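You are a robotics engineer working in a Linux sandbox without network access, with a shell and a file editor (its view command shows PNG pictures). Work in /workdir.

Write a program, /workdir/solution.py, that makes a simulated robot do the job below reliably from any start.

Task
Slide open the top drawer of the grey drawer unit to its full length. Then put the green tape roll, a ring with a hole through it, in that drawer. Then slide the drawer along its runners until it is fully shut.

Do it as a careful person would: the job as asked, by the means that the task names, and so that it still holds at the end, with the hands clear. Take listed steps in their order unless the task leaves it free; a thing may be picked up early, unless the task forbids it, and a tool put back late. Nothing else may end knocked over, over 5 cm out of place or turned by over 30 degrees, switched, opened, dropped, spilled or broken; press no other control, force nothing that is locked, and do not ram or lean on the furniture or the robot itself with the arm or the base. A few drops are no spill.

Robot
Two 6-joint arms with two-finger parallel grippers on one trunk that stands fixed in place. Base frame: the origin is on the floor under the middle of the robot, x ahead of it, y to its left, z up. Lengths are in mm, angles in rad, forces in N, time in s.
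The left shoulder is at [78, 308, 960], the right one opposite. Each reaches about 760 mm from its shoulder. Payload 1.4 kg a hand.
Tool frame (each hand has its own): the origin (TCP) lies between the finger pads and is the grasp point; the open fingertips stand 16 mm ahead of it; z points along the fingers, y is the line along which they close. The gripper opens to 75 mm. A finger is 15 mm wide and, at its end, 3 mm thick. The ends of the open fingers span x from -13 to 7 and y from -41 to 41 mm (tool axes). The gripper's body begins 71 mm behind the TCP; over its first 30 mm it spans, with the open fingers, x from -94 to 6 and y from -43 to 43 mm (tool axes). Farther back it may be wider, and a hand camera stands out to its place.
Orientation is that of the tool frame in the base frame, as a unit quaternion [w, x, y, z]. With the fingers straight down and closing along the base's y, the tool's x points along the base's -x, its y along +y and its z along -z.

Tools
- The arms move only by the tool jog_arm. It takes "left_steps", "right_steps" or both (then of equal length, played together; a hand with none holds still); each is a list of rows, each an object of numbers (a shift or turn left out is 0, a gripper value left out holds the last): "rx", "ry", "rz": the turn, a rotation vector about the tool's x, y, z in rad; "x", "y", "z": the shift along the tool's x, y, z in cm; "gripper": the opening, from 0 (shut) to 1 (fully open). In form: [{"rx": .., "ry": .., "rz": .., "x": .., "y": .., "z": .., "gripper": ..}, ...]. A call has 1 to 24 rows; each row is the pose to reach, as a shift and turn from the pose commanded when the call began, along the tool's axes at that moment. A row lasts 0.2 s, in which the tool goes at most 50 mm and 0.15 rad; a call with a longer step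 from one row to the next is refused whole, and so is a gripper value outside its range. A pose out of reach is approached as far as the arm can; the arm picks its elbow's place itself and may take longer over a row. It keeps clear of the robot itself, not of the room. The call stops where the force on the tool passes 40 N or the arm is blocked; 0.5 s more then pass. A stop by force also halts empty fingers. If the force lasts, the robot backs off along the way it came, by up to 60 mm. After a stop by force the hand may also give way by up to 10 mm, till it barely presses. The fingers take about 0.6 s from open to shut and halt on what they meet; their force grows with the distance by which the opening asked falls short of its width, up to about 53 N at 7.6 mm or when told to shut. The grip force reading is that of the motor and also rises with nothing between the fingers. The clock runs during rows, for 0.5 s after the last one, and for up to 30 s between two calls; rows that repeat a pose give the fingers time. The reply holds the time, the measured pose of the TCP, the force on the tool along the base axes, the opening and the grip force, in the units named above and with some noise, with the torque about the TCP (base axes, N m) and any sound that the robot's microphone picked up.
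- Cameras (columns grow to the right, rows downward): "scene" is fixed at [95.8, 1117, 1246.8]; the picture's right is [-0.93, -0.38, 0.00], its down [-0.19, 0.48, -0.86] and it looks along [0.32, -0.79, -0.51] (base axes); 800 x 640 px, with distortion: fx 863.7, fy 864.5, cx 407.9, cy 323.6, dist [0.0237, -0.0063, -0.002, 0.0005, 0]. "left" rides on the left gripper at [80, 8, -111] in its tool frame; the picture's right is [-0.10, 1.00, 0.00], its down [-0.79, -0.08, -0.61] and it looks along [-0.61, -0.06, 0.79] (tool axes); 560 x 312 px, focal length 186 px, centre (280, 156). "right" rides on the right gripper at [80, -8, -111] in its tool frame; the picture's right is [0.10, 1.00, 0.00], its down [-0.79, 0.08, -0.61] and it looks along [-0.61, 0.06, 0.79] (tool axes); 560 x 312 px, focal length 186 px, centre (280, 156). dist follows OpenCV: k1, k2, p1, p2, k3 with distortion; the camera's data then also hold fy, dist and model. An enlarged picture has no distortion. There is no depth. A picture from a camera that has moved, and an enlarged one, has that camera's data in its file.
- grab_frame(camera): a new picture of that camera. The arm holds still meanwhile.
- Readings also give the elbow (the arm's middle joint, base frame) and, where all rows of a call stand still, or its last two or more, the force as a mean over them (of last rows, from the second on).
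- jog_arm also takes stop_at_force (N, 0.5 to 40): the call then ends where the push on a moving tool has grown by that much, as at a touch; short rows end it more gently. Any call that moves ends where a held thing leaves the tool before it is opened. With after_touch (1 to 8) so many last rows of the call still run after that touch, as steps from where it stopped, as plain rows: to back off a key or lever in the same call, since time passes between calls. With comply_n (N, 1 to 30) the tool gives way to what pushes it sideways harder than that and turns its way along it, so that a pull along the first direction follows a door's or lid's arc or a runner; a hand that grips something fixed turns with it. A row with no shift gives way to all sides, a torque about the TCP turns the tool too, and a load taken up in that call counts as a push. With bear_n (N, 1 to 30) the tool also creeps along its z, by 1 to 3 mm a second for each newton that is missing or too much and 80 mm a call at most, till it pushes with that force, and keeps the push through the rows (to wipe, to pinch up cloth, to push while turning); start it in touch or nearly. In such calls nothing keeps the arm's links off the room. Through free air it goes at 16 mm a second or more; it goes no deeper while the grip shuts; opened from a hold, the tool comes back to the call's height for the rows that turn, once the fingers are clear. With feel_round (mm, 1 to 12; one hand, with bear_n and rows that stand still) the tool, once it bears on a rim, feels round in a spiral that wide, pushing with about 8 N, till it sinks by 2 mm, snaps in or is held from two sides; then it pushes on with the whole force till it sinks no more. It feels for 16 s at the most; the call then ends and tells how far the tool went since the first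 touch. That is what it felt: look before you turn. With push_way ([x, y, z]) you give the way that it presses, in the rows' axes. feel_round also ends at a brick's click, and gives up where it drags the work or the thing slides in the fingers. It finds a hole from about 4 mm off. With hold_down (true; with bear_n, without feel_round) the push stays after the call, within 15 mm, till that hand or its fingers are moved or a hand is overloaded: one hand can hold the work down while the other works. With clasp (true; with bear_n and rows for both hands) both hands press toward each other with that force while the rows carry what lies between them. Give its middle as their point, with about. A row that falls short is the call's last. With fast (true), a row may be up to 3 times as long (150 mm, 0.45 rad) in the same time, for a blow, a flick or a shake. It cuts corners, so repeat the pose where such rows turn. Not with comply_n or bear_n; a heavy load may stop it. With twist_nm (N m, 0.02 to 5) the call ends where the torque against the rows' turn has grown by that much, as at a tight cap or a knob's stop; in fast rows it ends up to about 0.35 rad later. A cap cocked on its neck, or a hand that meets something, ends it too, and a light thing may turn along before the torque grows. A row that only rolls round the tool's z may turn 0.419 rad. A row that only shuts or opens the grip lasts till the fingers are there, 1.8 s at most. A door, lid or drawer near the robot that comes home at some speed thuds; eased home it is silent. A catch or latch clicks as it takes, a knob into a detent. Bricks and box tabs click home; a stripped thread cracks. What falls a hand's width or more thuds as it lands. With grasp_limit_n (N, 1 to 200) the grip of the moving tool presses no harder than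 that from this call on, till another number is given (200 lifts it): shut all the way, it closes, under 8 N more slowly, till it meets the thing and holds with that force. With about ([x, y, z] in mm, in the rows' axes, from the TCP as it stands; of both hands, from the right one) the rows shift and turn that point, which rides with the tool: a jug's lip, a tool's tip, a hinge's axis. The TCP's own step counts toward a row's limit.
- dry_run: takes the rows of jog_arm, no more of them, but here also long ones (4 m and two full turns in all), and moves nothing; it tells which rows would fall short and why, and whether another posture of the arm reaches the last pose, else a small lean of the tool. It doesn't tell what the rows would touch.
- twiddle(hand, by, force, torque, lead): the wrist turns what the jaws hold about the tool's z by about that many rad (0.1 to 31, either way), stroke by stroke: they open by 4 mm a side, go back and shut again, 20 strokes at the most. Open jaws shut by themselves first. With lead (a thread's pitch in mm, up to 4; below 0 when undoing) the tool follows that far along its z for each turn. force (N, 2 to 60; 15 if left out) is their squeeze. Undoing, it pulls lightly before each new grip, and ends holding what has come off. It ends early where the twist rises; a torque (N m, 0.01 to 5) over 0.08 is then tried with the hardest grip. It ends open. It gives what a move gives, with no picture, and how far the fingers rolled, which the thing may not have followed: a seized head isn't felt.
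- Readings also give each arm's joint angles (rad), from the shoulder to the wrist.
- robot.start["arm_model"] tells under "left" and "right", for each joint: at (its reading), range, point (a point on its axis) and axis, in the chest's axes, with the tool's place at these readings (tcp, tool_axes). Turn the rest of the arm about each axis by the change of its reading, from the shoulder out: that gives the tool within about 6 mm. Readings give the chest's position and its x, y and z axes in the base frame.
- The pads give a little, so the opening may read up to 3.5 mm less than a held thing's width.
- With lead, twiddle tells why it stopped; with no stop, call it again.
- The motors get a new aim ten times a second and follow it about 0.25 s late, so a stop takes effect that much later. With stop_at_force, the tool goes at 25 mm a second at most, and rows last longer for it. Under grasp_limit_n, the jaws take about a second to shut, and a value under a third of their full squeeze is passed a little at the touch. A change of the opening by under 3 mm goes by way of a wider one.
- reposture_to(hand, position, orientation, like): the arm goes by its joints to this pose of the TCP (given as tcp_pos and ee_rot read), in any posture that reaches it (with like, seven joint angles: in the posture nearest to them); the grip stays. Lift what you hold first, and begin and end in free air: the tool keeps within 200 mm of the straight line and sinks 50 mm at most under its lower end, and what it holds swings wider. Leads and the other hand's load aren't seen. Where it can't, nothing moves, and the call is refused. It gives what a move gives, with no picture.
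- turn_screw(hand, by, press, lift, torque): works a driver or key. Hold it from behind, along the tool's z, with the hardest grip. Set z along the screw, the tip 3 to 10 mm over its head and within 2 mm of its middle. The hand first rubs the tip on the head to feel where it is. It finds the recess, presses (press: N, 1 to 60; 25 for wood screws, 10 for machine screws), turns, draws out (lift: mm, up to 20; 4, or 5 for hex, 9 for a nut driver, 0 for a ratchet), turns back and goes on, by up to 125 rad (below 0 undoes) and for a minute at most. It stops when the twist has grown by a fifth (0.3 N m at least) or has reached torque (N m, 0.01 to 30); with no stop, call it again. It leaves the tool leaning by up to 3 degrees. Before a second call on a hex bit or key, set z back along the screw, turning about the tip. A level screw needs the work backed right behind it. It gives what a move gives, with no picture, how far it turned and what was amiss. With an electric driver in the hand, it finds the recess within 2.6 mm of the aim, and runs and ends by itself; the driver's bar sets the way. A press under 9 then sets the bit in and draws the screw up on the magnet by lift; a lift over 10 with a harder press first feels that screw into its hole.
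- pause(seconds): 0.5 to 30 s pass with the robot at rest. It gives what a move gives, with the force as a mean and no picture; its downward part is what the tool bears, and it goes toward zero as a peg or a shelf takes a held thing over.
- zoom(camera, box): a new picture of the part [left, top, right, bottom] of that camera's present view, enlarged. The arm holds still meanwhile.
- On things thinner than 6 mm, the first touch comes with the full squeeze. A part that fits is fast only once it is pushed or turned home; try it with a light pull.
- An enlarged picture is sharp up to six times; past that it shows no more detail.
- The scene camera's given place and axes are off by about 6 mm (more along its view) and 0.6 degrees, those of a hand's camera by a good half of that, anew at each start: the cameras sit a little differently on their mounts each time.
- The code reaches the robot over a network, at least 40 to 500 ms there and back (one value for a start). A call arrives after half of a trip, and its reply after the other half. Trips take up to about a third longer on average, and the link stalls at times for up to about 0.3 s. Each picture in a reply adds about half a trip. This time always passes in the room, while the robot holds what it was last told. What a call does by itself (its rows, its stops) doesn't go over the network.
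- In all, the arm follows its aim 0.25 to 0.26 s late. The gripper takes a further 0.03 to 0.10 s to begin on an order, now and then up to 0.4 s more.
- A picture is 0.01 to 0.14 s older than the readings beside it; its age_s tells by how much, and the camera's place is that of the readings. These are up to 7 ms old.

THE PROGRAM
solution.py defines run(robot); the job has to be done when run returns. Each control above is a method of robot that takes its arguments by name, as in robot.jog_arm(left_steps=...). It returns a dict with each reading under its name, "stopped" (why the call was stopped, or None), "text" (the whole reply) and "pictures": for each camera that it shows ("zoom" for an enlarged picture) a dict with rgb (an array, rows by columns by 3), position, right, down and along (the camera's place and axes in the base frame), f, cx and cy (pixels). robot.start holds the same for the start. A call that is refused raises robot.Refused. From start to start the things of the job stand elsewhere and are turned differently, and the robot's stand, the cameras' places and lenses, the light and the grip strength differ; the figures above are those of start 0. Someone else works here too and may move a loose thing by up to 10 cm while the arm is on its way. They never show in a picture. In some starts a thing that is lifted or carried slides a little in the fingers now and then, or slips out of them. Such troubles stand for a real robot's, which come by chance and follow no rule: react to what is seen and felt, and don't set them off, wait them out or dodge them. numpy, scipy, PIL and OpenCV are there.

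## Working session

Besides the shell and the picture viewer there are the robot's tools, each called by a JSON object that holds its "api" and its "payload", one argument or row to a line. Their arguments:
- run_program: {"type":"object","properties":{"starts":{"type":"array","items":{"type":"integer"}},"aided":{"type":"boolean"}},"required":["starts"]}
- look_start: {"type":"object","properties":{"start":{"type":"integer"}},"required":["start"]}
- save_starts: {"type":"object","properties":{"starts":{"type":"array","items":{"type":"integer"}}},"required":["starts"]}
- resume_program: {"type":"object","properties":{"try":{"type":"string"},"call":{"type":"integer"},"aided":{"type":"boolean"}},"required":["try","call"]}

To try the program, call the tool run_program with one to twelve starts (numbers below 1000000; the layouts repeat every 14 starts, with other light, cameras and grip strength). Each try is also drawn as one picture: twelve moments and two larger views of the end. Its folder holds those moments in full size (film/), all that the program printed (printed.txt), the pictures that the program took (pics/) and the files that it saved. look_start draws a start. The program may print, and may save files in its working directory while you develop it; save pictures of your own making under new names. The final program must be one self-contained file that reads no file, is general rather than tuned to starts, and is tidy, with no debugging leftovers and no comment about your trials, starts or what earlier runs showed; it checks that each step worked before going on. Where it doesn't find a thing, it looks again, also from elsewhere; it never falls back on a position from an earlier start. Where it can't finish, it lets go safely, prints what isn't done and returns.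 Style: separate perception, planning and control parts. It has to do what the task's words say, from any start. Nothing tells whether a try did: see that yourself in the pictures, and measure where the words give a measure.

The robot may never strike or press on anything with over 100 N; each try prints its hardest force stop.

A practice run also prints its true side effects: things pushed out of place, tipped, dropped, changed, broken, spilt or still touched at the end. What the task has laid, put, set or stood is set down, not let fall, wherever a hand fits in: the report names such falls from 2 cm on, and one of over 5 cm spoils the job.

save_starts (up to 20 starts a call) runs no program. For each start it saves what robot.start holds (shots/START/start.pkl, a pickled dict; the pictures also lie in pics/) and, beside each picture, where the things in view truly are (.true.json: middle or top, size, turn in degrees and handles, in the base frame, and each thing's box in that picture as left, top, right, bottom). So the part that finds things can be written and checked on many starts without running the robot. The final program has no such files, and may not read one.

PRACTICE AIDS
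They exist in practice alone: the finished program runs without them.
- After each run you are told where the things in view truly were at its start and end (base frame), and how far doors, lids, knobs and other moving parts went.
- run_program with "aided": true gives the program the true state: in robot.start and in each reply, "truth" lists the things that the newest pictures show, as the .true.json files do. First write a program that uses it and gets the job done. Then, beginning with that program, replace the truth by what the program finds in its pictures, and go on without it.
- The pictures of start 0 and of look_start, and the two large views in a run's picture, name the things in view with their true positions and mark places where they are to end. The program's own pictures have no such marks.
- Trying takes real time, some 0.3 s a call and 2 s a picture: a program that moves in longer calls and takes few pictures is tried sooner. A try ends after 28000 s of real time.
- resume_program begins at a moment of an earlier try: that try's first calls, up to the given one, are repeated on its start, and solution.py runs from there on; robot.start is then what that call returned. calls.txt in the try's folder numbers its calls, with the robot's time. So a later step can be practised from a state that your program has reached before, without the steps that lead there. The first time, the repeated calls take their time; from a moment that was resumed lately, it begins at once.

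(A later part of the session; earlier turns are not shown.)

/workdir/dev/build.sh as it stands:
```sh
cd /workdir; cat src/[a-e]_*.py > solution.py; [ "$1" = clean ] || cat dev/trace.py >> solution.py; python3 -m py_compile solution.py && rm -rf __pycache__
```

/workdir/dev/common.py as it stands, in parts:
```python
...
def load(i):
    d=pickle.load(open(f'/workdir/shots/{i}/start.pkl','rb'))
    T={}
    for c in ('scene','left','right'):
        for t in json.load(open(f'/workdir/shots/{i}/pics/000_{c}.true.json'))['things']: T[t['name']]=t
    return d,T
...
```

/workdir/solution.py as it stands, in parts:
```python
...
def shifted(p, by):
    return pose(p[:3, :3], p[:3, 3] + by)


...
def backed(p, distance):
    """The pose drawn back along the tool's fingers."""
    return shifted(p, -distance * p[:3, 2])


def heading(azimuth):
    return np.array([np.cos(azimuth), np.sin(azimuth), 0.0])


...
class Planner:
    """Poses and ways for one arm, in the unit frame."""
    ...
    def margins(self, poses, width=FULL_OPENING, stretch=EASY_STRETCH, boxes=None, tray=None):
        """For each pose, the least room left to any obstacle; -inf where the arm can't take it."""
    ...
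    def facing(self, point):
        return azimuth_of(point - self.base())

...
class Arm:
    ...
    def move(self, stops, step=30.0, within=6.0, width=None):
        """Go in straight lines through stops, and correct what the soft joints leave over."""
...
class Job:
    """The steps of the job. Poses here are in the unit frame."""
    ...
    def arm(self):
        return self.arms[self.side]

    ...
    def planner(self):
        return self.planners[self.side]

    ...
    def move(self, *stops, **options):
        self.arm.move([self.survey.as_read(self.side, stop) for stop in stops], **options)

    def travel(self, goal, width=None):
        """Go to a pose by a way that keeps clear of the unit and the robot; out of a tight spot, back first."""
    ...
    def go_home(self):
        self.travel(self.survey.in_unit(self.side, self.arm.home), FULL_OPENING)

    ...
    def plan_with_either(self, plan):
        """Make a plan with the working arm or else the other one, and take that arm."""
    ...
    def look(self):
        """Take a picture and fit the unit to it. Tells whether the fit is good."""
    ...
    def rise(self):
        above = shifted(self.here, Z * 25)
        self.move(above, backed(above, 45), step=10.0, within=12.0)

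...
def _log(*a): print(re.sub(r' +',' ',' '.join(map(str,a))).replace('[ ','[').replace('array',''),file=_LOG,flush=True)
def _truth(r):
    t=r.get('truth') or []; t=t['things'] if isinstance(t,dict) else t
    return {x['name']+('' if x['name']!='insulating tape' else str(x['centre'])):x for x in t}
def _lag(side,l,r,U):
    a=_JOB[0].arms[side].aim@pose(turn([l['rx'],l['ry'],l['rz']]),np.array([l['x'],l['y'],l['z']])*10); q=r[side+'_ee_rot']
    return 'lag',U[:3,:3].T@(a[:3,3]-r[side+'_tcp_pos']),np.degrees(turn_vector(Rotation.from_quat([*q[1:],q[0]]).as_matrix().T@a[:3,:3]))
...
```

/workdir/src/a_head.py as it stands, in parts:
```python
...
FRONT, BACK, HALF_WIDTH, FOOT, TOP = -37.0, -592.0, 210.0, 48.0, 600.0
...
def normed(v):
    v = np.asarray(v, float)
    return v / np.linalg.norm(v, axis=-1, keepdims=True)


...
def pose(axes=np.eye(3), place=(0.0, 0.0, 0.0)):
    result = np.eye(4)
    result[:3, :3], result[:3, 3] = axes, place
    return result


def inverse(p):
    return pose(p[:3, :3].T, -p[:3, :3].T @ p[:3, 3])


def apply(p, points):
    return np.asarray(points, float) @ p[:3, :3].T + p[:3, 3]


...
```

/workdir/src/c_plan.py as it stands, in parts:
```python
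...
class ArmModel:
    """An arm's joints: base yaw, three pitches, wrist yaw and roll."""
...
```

{"api": "run_program", "payload": {
  "starts": [12,21,23,26],
  "aided": true
}}

```text
start 12: the program ran to its end; ended at 166 s after 111 calls; force stops 0; side effects: none; picture: runs/030_start12/film.png
truly, at the start (base frame, mm): top drawer unit drawer middle [815.0, -100.0, 503.0], slid to 0.0 (shut 0.0, open 455.0); insulating tape middle [708.0, -76.0, 609.0], turned 62.0 degrees; parts scale tare button middle [289.0, 330.0, 769.0], slid to -0.0 (shut 0.0, open 2.0); parts scale middle [375.0, 385.0, 759.0], turned -90.0 degrees; pliers middle [597.0, 373.0, 758.0], turned -30.0 degrees
truly, at the end (base frame, mm): top drawer unit drawer middle [360.0, -100.0, 503.0], slid to 455.0 (shut 0.0, open 455.0); insulating tape middle [746.0, -64.0, 609.0], turned 60.0 degrees; top drawer unit drawer inside top [420.0, -100.0, 490.0], turned -90.0 degrees; parts scale tare button middle [289.0, 330.0, 769.0], slid to -0.0 (shut 0.0, open 2.0); block battery middle [370.0, -190.0, 515.0], turned -90.0 degrees; parts scale middle [375.0, 385.0, 759.0], turned -90.0 degrees; mini screwdriver middle [446.0, -24.0, 494.0], turned -90.0 degrees; mini screwdriver middle [486.0, -24.0, 494.0], turned -87.0 degrees; insulating tape middle [576.0, -40.0, 500.0], turned -90.0 degrees; pliers middle [597.0, 373.0, 758.0], turned -30.0 degrees
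truly, parts that move: top drawer unit drawer slides from 0 (shut) to 455 (open) mm: 0 at the start, 0 to 455 on the way, 455 at the end; parts scale tare button slides from 0 (shut) to 2 (open) mm: -0 at the start, -0 to -0 on the way, -0 at the end; middle drawer unit drawer slides from 0 (shut) to 455 (open) mm: 0 at the start, 0 to 0 on the way, 0 at the end
Done: find the drawer unit
Done: open the top drawer fully
  the right arm did not reach its goal
  the roll lies beyond the fingertips' reach
  the roll lies beyond the fingertips' reach
  the roll lies beyond the fingertips' reach
  the roll lies beyond the fingertips' reach
  the roll lies beyond the fingertips' reach
  the roll lies beyond the fingertips' reach
  the roll lies beyond the fingertips' reach
Not done: put the green tape roll in the drawer
Not done: shut the drawer

start 21: the program ran to its end; ended at 160 s after 103 calls; force stops 0; side effects: none; picture: runs/030_start21/film.png
truly, at the start (base frame, mm): top drawer unit drawer middle [765.0, -50.0, 503.0], slid to 0.0 (shut 0.0, open 455.0); insulating tape middle [707.0, -76.0, 609.0], turned -124.0 degrees; parts scale middle [325.0, 435.0, 759.0], turned -90.0 degrees; pliers middle [547.0, 423.0, 758.0], turned -30.0 degrees
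truly, at the end (base frame, mm): top drawer unit drawer middle [332.0, -50.0, 503.0], slid to 433.0 (shut 0.0, open 455.0); insulating tape middle [778.0, -35.0, 609.0], turned -128.0 degrees; top drawer unit drawer inside top [392.0, -50.0, 490.0], turned -90.0 degrees; parts scale middle [325.0, 435.0, 759.0], turned -90.0 degrees; block battery middle [342.0, -140.0, 515.0], turned -90.0 degrees; pliers middle [547.0, 423.0, 758.0], turned -30.0 degrees; usb stick middle [262.0, -130.0, 495.0], turned -70.0 degrees
truly, parts that move: top drawer unit drawer slides from 0 (shut) to 455 (open) mm: 0 at the start, 0 to 433 on the way, 433 at the end; middle drawer unit drawer slides from 0 (shut) to 455 (open) mm: 0 at the start, 0 to 0 on the way, 0 at the end
Done: find the drawer unit
  the robot's column stops the drawer about 433 of 455 mm out
Done: open the top drawer fully
  nudged
  the roll lies beyond the fingertips' reach
  the roll lies beyond the fingertips' reach
  the roll lies beyond the fingertips' reach
  the roll lies beyond the fingertips' reach
  the roll lies beyond the fingertips' reach
  the roll lies beyond the fingertips' reach
  the roll lies beyond the fingertips' reach
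Not done: put the green tape roll in the drawer
Not done: shut the drawer

start 23: the program ran to its end; ended at 259 s after 152 calls; force stops 0; side effects: none; picture: runs/030_start23/film.png
truly, at the start (base frame, mm): top drawer unit drawer middle [815.0, -100.0, 503.0], slid to 0.0 (shut 0.0, open 455.0); insulating tape middle [702.0, -43.0, 609.0], turned -52.0 degrees; parts scale tare button middle [289.0, 330.0, 769.0], slid to -0.0 (shut 0.0, open 2.0); parts scale middle [375.0, 385.0, 759.0], turned -90.0 degrees; pliers middle [597.0, 373.0, 758.0], turned -30.0 degrees
truly, at the end (base frame, mm): top drawer unit drawer middle [814.0, -100.0, 503.0], slid to 0.5 (shut 0.0, open 455.0); insulating tape middle [1008.0, -151.0, 500.0], turned -71.0 degrees; parts scale tare button middle [289.0, 330.0, 769.0], slid to -0.0 (shut 0.0, open 2.0); parts scale middle [375.0, 385.0, 759.0], turned -90.0 degrees; pliers middle [597.0, 373.0, 758.0], turned -30.0 degrees
truly, parts that move: top drawer unit drawer slides from 0 (shut) to 455 (open) mm: 0 at the start, 0 to 455 on the way, 0.5 at the end; parts scale tare button slides from 0 (shut) to 2 (open) mm: -0 at the start, -0 to -0 on the way, -0 at the end; middle drawer unit drawer slides from 0 (shut) to 455 (open) mm: 0 at the start, 0 to 0 on the way, 0 at the end
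Done: find the drawer unit
Done: open the top drawer fully
  nudged
Done: put the green tape roll in the drawer
Done: shut the drawer

start 26: the program ran to its end; ended at 289 s after 180 calls; force stops 0; side effects: none; picture: runs/030_start26/film.png
truly, at the start (base frame, mm): top drawer unit drawer middle [815.0, -100.0, 503.0], slid to 0.0 (shut 0.0, open 455.0); insulating tape middle [708.0, -76.0, 609.0], turned 62.0 degrees; parts scale middle [375.0, 385.0, 759.0], turned -90.0 degrees; pliers middle [597.0, 373.0, 758.0], turned -30.0 degrees
truly, at the end (base frame, mm): top drawer unit drawer middle [815.0, -100.0, 503.0], slid to 0.1 (shut 0.0, open 455.0); parts scale middle [375.0, 385.0, 759.0], turned -90.0 degrees; pliers middle [597.0, 373.0, 758.0], turned -30.0 degrees
truly, parts that move: top drawer unit drawer slides from 0 (shut) to 455 (open) mm: 0 at the start, 0 to 455 on the way, 0.1 at the end; middle drawer unit drawer slides from 0 (shut) to 455 (open) mm: 0 at the start, 0 to 0 on the way, 0 at the end
Done: find the drawer unit
Done: open the top drawer fully
  the right arm did not reach its goal
  the roll lies beyond the fingertips' reach
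Done: put the green tape roll in the drawer
Done: shut the drawer
```

```bash
cd /workdir; for s in 12 21 23 26; do echo "== $s"; awk '/PUSHED|!! |FAR|hook|TAPE/' runs/030_start$s/trace.txt | cut -c1-150 | head -22; done
```

```text
== 12
67 TAPE (([-133.9, -24.8, 609.2]), [0.03, 0.02, 1.0]) true (([-134., -24., 609.]), 0) (([-2., -60., 500.]), 0)
72 TAPE (([-131.4, -32. , 614.9]), [0.03, -0.02, 1.0]) true (([-134., -24., 609.]), 0)
80 TAPE (([-175. , -41.9, 611.3]), [0.01, -0.01, 1.0]) true (([-172., -36., 609.]), 0) (([-2., -60., 500.]), 0)
FAR 730.5546015158084
!! drag_nearer the roll lies beyond the fingertips' reach
85 TAPE (([-175.4, -38.3, 606.7]), [0.02, 0.01, 1.0]) true (([-172., -36., 609.]), 0)
FAR 729.7026101916055
!! drag_nearer the roll lies beyond the fingertips' reach
90 TAPE (([-176. , -38.5, 605.8]), [0.03, 0.01, 1.0]) true (([-172., -36., 609.]), 0)
FAR 730.2508847786132
!! drag_nearer the roll lies beyond the fingertips' reach
94 TAPE (([-176.4, -38.7, 606. ]), [0.03, 0.01, 1.0]) true (([-172., -36., 609.]), 0)
FAR 730.5979855071711
!! drag_nearer the roll lies beyond the fingertips' reach
98 TAPE (([-176.5, -38.7, 605.8]), [0.03, 0.01, 1.0]) true (([-172., -36., 609.]), 0)
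FAR 730.7109769792411
!! drag_nearer the roll lies beyond the fingertips' reach
102 TAPE (([-176.3, -38.8, 605.9]), [0.03, 0.0, 1.0]) true (([-172., -36., 609.]), 0)
FAR 730.5011679509196
!! drag_nearer the roll lies beyond the fingertips' reach
106 TAPE (([-177.4, -38.7, 605.2]), [0.03, 0.01, 1.0]) true (([-172., -36., 609.]), 0)
FAR 731.5111296442221
== 21
61 TAPE (([-183.8, 26. , 608.9]), [0.03, 0.02, 1.0]) true (([-183., 26., 609.]), 0) (([18., -60., 500.]), 0)
66 TAPE (([-184.5, 27.2, 606.3]), [0.02, -0.01, 1.0]) true (([-183., 26., 609.]), 0)
PUSHED to 724
73 TAPE (([-264.5, -11.8, 599.2]), [-0.03, 0.0, 1.0]) true (([-254., -15., 609.]), 0)
FAR 777.3350820987037
!! drag_nearer the roll lies beyond the fingertips' reach
77 TAPE (([-263.5, -18.3, 600.5]), [-0.0, 0.0, 1.0]) true (([-254., -15., 609.]), 0)
FAR 778.5913587526959
!! drag_nearer the roll lies beyond the fingertips' reach
81 TAPE (([-261.2, -17.4, 602.5]), [0.0, -0.01, 1.0]) true (([-254., -15., 609.]), 0)
FAR 775.9700714195827
!! drag_nearer the roll lies beyond the fingertips' reach
85 TAPE (([-263.2, -18.8, 600.8]), [-0.0, -0.01, 1.0]) true (([-254., -15., 609.]), 0)
FAR 778.2483035882475
!! drag_nearer the roll lies beyond the fingertips' reach
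89 TAPE (([-264. , -19.4, 600.3]), [-0.0, 0.0, 1.0]) true (([-254., -15., 609.]), 0)
FAR 779.1449919282885
!! drag_nearer the roll lies beyond the fingertips' reach
93 TAPE (([-263.2, -19.5, 600.9]), [-0.0, 0.0, 1.0]) true (([-254., -15., 609.]), 0)
FAR 778.4355763066958
!! drag_nearer the roll lies beyond the fingertips' reach
97 TAPE (([-261.3, -18.7, 602.2]), [-0.01, 0.01, 1.0]) true (([-254., -15., 609.]), 0)
== 23
63 TAPE (([-128.9, -58.2, 608.3]), [0.03, 0.03, 1.0]) true (([-128., -57., 609.]), 0) (([51., -60., 500.]), 0)
68 TAPE (([-128.7, -60.1, 609.3]), [0.04, -0.02, 1.0]) true (([-128., -57., 609.]), 0)
PUSHED to 724
74 TAPE (([-164.9, -66.2, 607.1]), [0.04, -0.01, 1.0]) true (([-158., -66., 609.]), 0) (([51., -60., 500.]), 0)
FAR 730.483823260836
 hook right [-125.4 -53.8 627.9] lean 57 az 108
79 TAPE (([-170.2, -69.8, 608.8]), [0.01, -0.01, 1.0]) true (([-158., -66., 609.]), 0)
82 TAPE (([-169.2, -72.9, 608.8]), [0.02, -0.01, 1.0]) true (([-158., -66., 609.]), 0)
89 TAPE (([-87.4, 34.5, 606. ]), [0.02, -0.01, 1.0]) true (([-75., 37., 609.]), 0)
94 TAPE (([-76.2, 34.8, 609.8]), [0.02, 0.0, 1.0]) true (([-75., 37., 609.]), 0)
97 TAPE (([-76.2, 33.8, 610.2]), [0.01, 0.0, 1.0]) true (([-75., 37., 609.]), 0)
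99 TAPE (([-76.5, 33.6, 610.8]), [0.01, 0.0, 1.0]) true (([-75., 37., 609.]), 0)
111 TAPE (([15. , 49.9, 494.9]), [0.04, 0.01, 1.0]) true (([21., 51., 500.]), 0) (([51., -60., 500.]), 0)
== 26
62 TAPE (([-133.9, -24.2, 610. ]), [0.03, 0.03, 1.0]) true (([-134., -24., 609.]), 0) (([-2., -60., 500.]), 0)
68 TAPE (([-132.6, -28.3, 612.4]), [0.03, -0.02, 1.0]) true (([-134., -24., 609.]), 0)
76 TAPE (([-164.7, -37.1, 609.7]), [0.02, -0.01, 1.0]) true (([-162., -34., 609.]), 0) (([-2., -60., 500.]), 0)
FAR 717.3845828436059
!! drag_nearer the roll lies beyond the fingertips' reach
81 TAPE (([-164.4, -35.9, 607.9]), [0.02, 0.01, 1.0]) true (([-162., -34., 609.]), 0) (([-2., -60., 500.]), 0)
FAR 717.0571407994689
 hook right [-128.2 -26.4 627.9] lean 57 az 105
86 TAPE (([-159.8, -42.9, 612. ]), [-0.01, -0.0, 1.0]) true (([-162., -34., 609.]), 0)
89 TAPE (([-161.4, -43.5, 612.8]), [-0.01, -0.01, 1.0]) true (([-162., -34., 609.]), 0)
97 TAPE (([-75.8, 114.9, 613.6]), [0.0, -0.0, 1.0]) true (([-77., 121., 609.]), 0)
103 TAPE (([-78.9, 121.2, 608.9]), [0.02, 0.0, 1.0]) true (([-77., 121., 609.]), 0)
106 TAPE (([-79.6, 121.1, 609.3]), [0.01, 0.0, 1.0]) true (([-77., 121., 609.]), 0)
108 TAPE (([-80.5, 121.1, 609.4]), [0.01, 0.01, 1.0]) true (([-77., 121., 609.]), 0)
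121 TAPE (([29.8, 45.8, 496.1]), [0.04, 0.0, 1.0]) true (([34., 48., 500.]), 0) (([-2., -60., 500.]), 0)
```

```bash
cd /workdir; cat > dev/reach.py <<'EOF'
import pickle, json, glob, numpy as np
src=''.join(open('/workdir/src/%s.py'%n).read() for n in ('a_head','b_see','c_plan','d_ctl','e_job'))
exec(src)
np.set_printoptions(precision=1,suppress=True,linewidth=170)
for s in range(28):
    st=pickle.load(open(f'/workdir/shots/{s}/start.pkl','rb'))
    things={}
    for f in glob.glob(f'/workdir/shots/{s}/**/*.true.json',recursive=True):
        t=json.load(open(f)); t=t['things'] if isinstance(t,dict) else t
        for x in t: things[x['name']]=x
    tp=things.get('insulating tape'); dr=things.get('top drawer unit drawer')
    if not tp or not dr: print(s,'none'); continue
    c=np.array(tp.get('centre') or tp.get('middle'))
    a=normed(dr['axis']); U=pose(np.array([a,np.cross(Z,a),Z]).T,np.array(dr['handles'][0])*(1,1,0))
    ds=[np.linalg.norm((c-ArmModel(st['arm_model'][k],np.array(st['chest position'])).base)[:2]) for k in('left','right')]
    cu=apply(inverse(U),c)
    rng=np.random.default_rng(0); n=4000; r=rng.uniform(60,100,n); th=rng.uniform(0,2*np.pi,n)
    p=cu+np.c_[r*np.cos(th),r*np.sin(th),0*r]
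    ok=(p[:,0]<FRONT-31)&(abs(p[:,1])<HALF_WIDTH-31); p=apply(U,p[ok])
    d=np.min([np.linalg.norm((p-ArmModel(st['arm_model'][k],np.array(st['chest position'])).base)[:,:2],axis=1) for k in('left','right')],axis=0)
    print(s,c,cu,np.array(ds),'beyond 724/735/745: %.2f %.2f %.2f'%((d>724).mean(),(d>735).mean(),(d>745).mean()))
EOF
python3 dev/reach.py
```

```text
0 [507. 539. 609.] [-215.7 -171.8  609. ] [506.7 950.6] beyond 724/735/745: 0.00 0.00 0.00
1 [622. 450. 609.] [-234.1  -29.   609. ] [581.8 937.3] beyond 724/735/745: 0.00 0.00 0.00
2 [639. 550. 609.] [-367.  -87.  609.] [ 630.7 1028.5] beyond 724/735/745: 0.01 0.00 0.00
3 [463. 450. 609.] [-121.6  -90.5  609. ] [430.2 851.5] beyond 724/735/745: 0.00 0.00 0.00
4 [549. 534. 609.] [-241.8 -140.   609. ] [542.1 966.9] beyond 724/735/745: 0.00 0.00 0.00
5 [575. 506. 609.] [-240.4 -101.8  609. ] [554.7 956.6] beyond 724/735/745: 0.00 0.00 0.00
6 [670. 414. 609.] [-242.5   81.3  609. ] [620.6 939.1] beyond 724/735/745: 0.00 0.00 0.00
7 [707. -76. 609.] [-183.   26.  609.] [748.3 684.7] beyond 724/735/745: 0.34 0.28 0.21
8 [531. 535. 609.] [-229.8 -153.4  609. ] [526.2 958.6] beyond 724/735/745: 0.00 0.00 0.00
9 [702. -43. 609.] [-128.  -57.  609.] [728.  691.6] beyond 724/735/745: 0.40 0.34 0.27
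10 [662. 417. 609.] [-239.    22.6  609. ] [613.2 936.2] beyond 724/735/745: 0.00 0.00 0.00
11 [695. 385. 609.] [-239.7   68.6  609. ] [640.6 933.9] beyond 724/735/745: 0.05 0.01 0.00
12 [708. -76. 609.] [-134.  -24.  609.] [749.4 685.8] beyond 724/735/745: 0.41 0.34 0.26
13 [663. 432. 609.] [-250.3   12.7  609. ] [617.3 948.4] beyond 724/735/745: 0.00 0.00 0.00
14 [508. 539. 609.] [-216.4 -172.5  609. ] [507.8 951.2] beyond 724/735/745: 0.00 0.00 0.00
15 [622. 450. 609.] [-234.1  -29.   609. ] [581.7 937.3] beyond 724/735/745: 0.00 0.00 0.00
16 [639. 550. 609.] [-367.  -87.  609.] [ 630.5 1028.3] beyond 724/735/745: 0.01 0.00 0.00
17 [463. 451. 609.] [-122.3  -91.2  609. ] [430.4 852.4] beyond 724/735/745: 0.00 0.00 0.00
18 [549. 534. 609.] [-241.8 -140.   609. ] [542.2 966.8] beyond 724/735/745: 0.00 0.00 0.00
19 [575. 506. 609.] [-240.4 -101.8  609. ] [554.8 956.5] beyond 724/735/745: 0.00 0.00 0.00
20 [670. 414. 609.] [-242.5   81.3  609. ] [620.4 939. ] beyond 724/735/745: 0.00 0.00 0.00
21 [707. -76. 609.] [-183.   26.  609.] [748.4 684.6] beyond 724/735/745: 0.34 0.28 0.21
22 [531. 535. 609.] [-229.8 -152.   609. ] [526.3 958.6] beyond 724/735/745: 0.00 0.00 0.00
23 [702. -43. 609.] [-128.  -57.  609.] [727.8 691.6] beyond 724/735/745: 0.40 0.34 0.27
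24 [662. 417. 609.] [-239.    22.6  609. ] [613.2 936.2] beyond 724/735/745: 0.00 0.00 0.00
25 [695. 385. 609.] [-239.7   68.6  609. ] [640.6 934. ] beyond 724/735/745: 0.05 0.01 0.00
26 [708. -76. 609.] [-134.  -24.  609.] [749.2 685.8] beyond 724/735/745: 0.41 0.34 0.26
27 [663. 432. 609.] [-250.3   12.7  609. ] [617.3 948.4] beyond 724/735/745: 0.00 0.00 0.00
```

```bash
cd /workdir; cat > dev/cramp.py <<'EOF'

# ---- development: leave the hand low at the top once, and have the planner find no way from there ----
_rise=Job.rise; _ways=Planner.ways; _ONCE=[]
def _lazy(s):
    if not _ONCE and s.held is None and s.arm.width<5:
        _ONCE.append(1); _log('NO RISE',s.planner.margins([s.here,backed(s.here,40)],0.)); s.go_home(); return
    return _rise(s)
def _few(s,start,goal,width):
    if _ONCE==[1]:
        _ONCE.append(2); _log('NO WAYS'); return iter(())
    return _ways(s,start,goal,width)
Job.rise=_lazy; Planner.ways=_few
_drag=Job.drag_nearer
def _low(s,tape,press):
    if _ONCE: return _drag(s,tape,press)
    hook=s.plan_with_either(lambda p:p.hook(tape.centre)); s.travel(backed(hook,60),0.0); s.look()
    out=heading(s.planner.facing(tape.centre))
    s.move(shifted(hook,-out*45),step=8.,within=2.); s.move(shifted(hook,-out*45-Z*15),step=5.,within=2.); s.rise()
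Job.drag_nearer=_low
EOF
sh dev/build.sh; cat dev/cramp.py >> solution.py
```

```text
(no output)
```

{"api": "run_program", "payload": {
  "starts": [9,12],
  "aided": true
}}

```text
start 9: the program ran to its end; ended at 243 s after 161 calls; force stops 0; side effects: none; picture: runs/031_start9/film.png
truly, at the start (base frame, mm): top drawer unit drawer middle [815.0, -100.0, 503.0], slid to 0.0 (shut 0.0, open 455.0); insulating tape middle [702.0, -43.0, 609.0], turned -52.0 degrees; parts scale tare button middle [289.0, 330.0, 769.0], slid to -0.0 (shut 0.0, open 2.0); parts scale middle [375.0, 385.0, 759.0], turned -90.0 degrees; pliers middle [597.0, 373.0, 758.0], turned -30.0 degrees
truly, at the end (base frame, mm): top drawer unit drawer middle [815.0, -100.0, 503.0], slid to 0.1 (shut 0.0, open 455.0); insulating tape middle [986.0, -148.0, 500.0], turned -37.0 degrees; parts scale tare button middle [289.0, 330.0, 769.0], slid to -0.0 (shut 0.0, open 2.0); parts scale middle [375.0, 385.0, 759.0], turned -90.0 degrees; pliers middle [597.0, 373.0, 758.0], turned -30.0 degrees
truly, parts that move: top drawer unit drawer slides from 0 (shut) to 455 (open) mm: 0 at the start, 0 to 455 on the way, 0.1 at the end; parts scale tare button slides from 0 (shut) to 2 (open) mm: -0 at the start, -0 to -0 on the way, -0 at the end; middle drawer unit drawer slides from 0 (shut) to 455 (open) mm: 0 at the start, 0 to 0 on the way, 0 at the end
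Done: find the drawer unit
Done: open the top drawer fully
Done: put the green tape roll in the drawer
Done: shut the drawer

start 12: the program ran to its end; ended at 325 s after 189 calls; force stops 0; side effects: none; picture: runs/031_start12/film.png
truly, at the start (base frame, mm): top drawer unit drawer middle [815.0, -100.0, 503.0], slid to 0.0 (shut 0.0, open 455.0); insulating tape middle [708.0, -76.0, 609.0], turned 62.0 degrees; parts scale tare button middle [289.0, 330.0, 769.0], slid to -0.0 (shut 0.0, open 2.0); parts scale middle [375.0, 385.0, 759.0], turned -90.0 degrees; pliers middle [597.0, 373.0, 758.0], turned -30.0 degrees
truly, at the end (base frame, mm): top drawer unit drawer middle [815.0, -100.0, 503.0], slid to 0.1 (shut 0.0, open 455.0); insulating tape middle [1011.0, -153.0, 500.0], turned 46.0 degrees; parts scale tare button middle [289.0, 330.0, 769.0], slid to -0.0 (shut 0.0, open 2.0); parts scale middle [375.0, 385.0, 759.0], turned -90.0 degrees; pliers middle [597.0, 373.0, 758.0], turned -30.0 degrees
truly, parts that move: top drawer unit drawer slides from 0 (shut) to 455 (open) mm: 0 at the start, 0 to 455 on the way, 0.1 at the end; parts scale tare button slides from 0 (shut) to 2 (open) mm: -0 at the start, -0 to -0 on the way, -0 at the end; middle drawer unit drawer slides from 0 (shut) to 455 (open) mm: 0 at the start, 0 to 0 on the way, 0 at the end
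Done: find the drawer unit
Done: open the top drawer fully
  the roll lies farther off than it seemed
Done: put the green tape roll in the drawer
Done: shut the drawer
```

```bash
cd /workdir; for s in 9 12; do echo "== $s"; grep -A7 "NO RISE" runs/031_start$s/trace.txt | cut -c1-150; done; echo; awk '/NO WAYS/{on=1} on' runs/031_start12/trace.txt | awk '/PUSHED|!! |FAR|hook|TAPE|>>/' | cut -c1-150 | head -24
```

```text
== 9
NO RISE [2.2 28. ]
NO WAYS
75 t121 r 5 [-35.7 -25.2 623.2] lag [-5.7 0.3 8.7] [-1.2 -0.1 -0.3] F [-6 -2 -7] w 0.0 
76 t122 r 3 [-44.6 -28.1 639.9] lag [-7.4 0.5 10.4] [-1. -0.1 -0.3] F [1 0 -2] w 0.0 
78 t126 r 16 [201.2 92.2 893.6] lag [-0.6 -0.5 3.9] [0.2 -0.5 -0.3] F [-4 0 -1] w 74.6 
79 t127 r 1 [200.8 90.5 901.2] lag [-1.7 -0.5 4.4] [0.1 -0.7 -0.2] F [1 1 -2] w 74.6 
>> locate_tape
80 TAPE None true (([-128., -57., 609.]), 0)
== 12
NO RISE [0.3 26. ]
NO WAYS
77 t140 r 4 [-40.2 2.3 624.8] lag [-4.7 -1.7 8. ] [-0.9 0.5 -0.4] F [-5 -2 -5] w 0.0 
78 t142 r 2 [-48.7 1.2 636.4] lag [-6.3 -1.6 11.3] [-0.9 0.5 -0.4] F [1 0 -2] w 0.0 
80 t147 r 19 [176.1 186.5 806. ] lag [-2.2 0.7 4.1] [0.6 -0.1 -0.3] F [-2 -1 -1] w 74.7 
81 t148 r 1 [175.2 186.7 812.6] lag [-5.7 0.4 6.7] [0.5 -0.9 -0. ] F [-1 0 -1] w 74.7 
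>> locate_tape
82 TAPE None true (([-134., -24., 609.]), 0) (([-2., -60., 500.]), 0)

>> locate_tape
82 TAPE None true (([-134., -24., 609.]), 0) (([-2., -60., 500.]), 0)
83 TAPE (([-128. , -20.9, 609.1]), [0.04, -0.05, 1.0]) true (([-134., -24., 609.]), 0) (([-2., -60., 500.]), 0)
>> pick
>> drag_nearer 24.0
 hook right [-116.2 -19.9 630.1] lean 48 az 104
87 TAPE (([-132.5, -29.3, 613.3]), [0.03, -0.01, 1.0]) true (([-134., -24., 609.]), 0)
!! drag_nearer the roll lies farther off than it seemed
>> locate_tape
89 TAPE (([-133.7, -27.7, 611.4]), [0.04, -0.01, 1.0]) true (([-134., -24., 609.]), 0) (([-2., -60., 500.]), 0)
>> pick
>> drag_nearer 18.0
 hook right [-118.1 -25.3 629. ] lean 52 az 105
93 TAPE (([-131.3, -32.4, 615. ]), [0.02, -0.02, 1.0]) true (([-134., -24., 609.]), 0)
97 TAPE (([-132.4, -32.1, 615. ]), [0.02, -0.02, 1.0]) true (([-134., -24., 609.]), 0)
>> locate_tape
104 TAPE (([-88.3, 145.8, 617. ]), [0.04, -0.0, 1.0]) true (([-88., 152., 609.]), 0)
>> pick
108 TAPE (([-77.1, 148.1, 619.4]), [-0.02, -0.01, 1.0]) true (([-88., 152., 609.]), 0)
112 TAPE (([-77.7, 146.8, 619.9]), [-0.03, -0.01, 1.0]) true (([-88., 152., 609.]), 0)
116 TAPE (([-79.6, 146.9, 620.7]), [-0.05, -0.02, 1.0]) true (([-88., 152., 609.]), 0)
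>> lay_in_drawer
>> lower_onto 490.0
>> locate_tape
```

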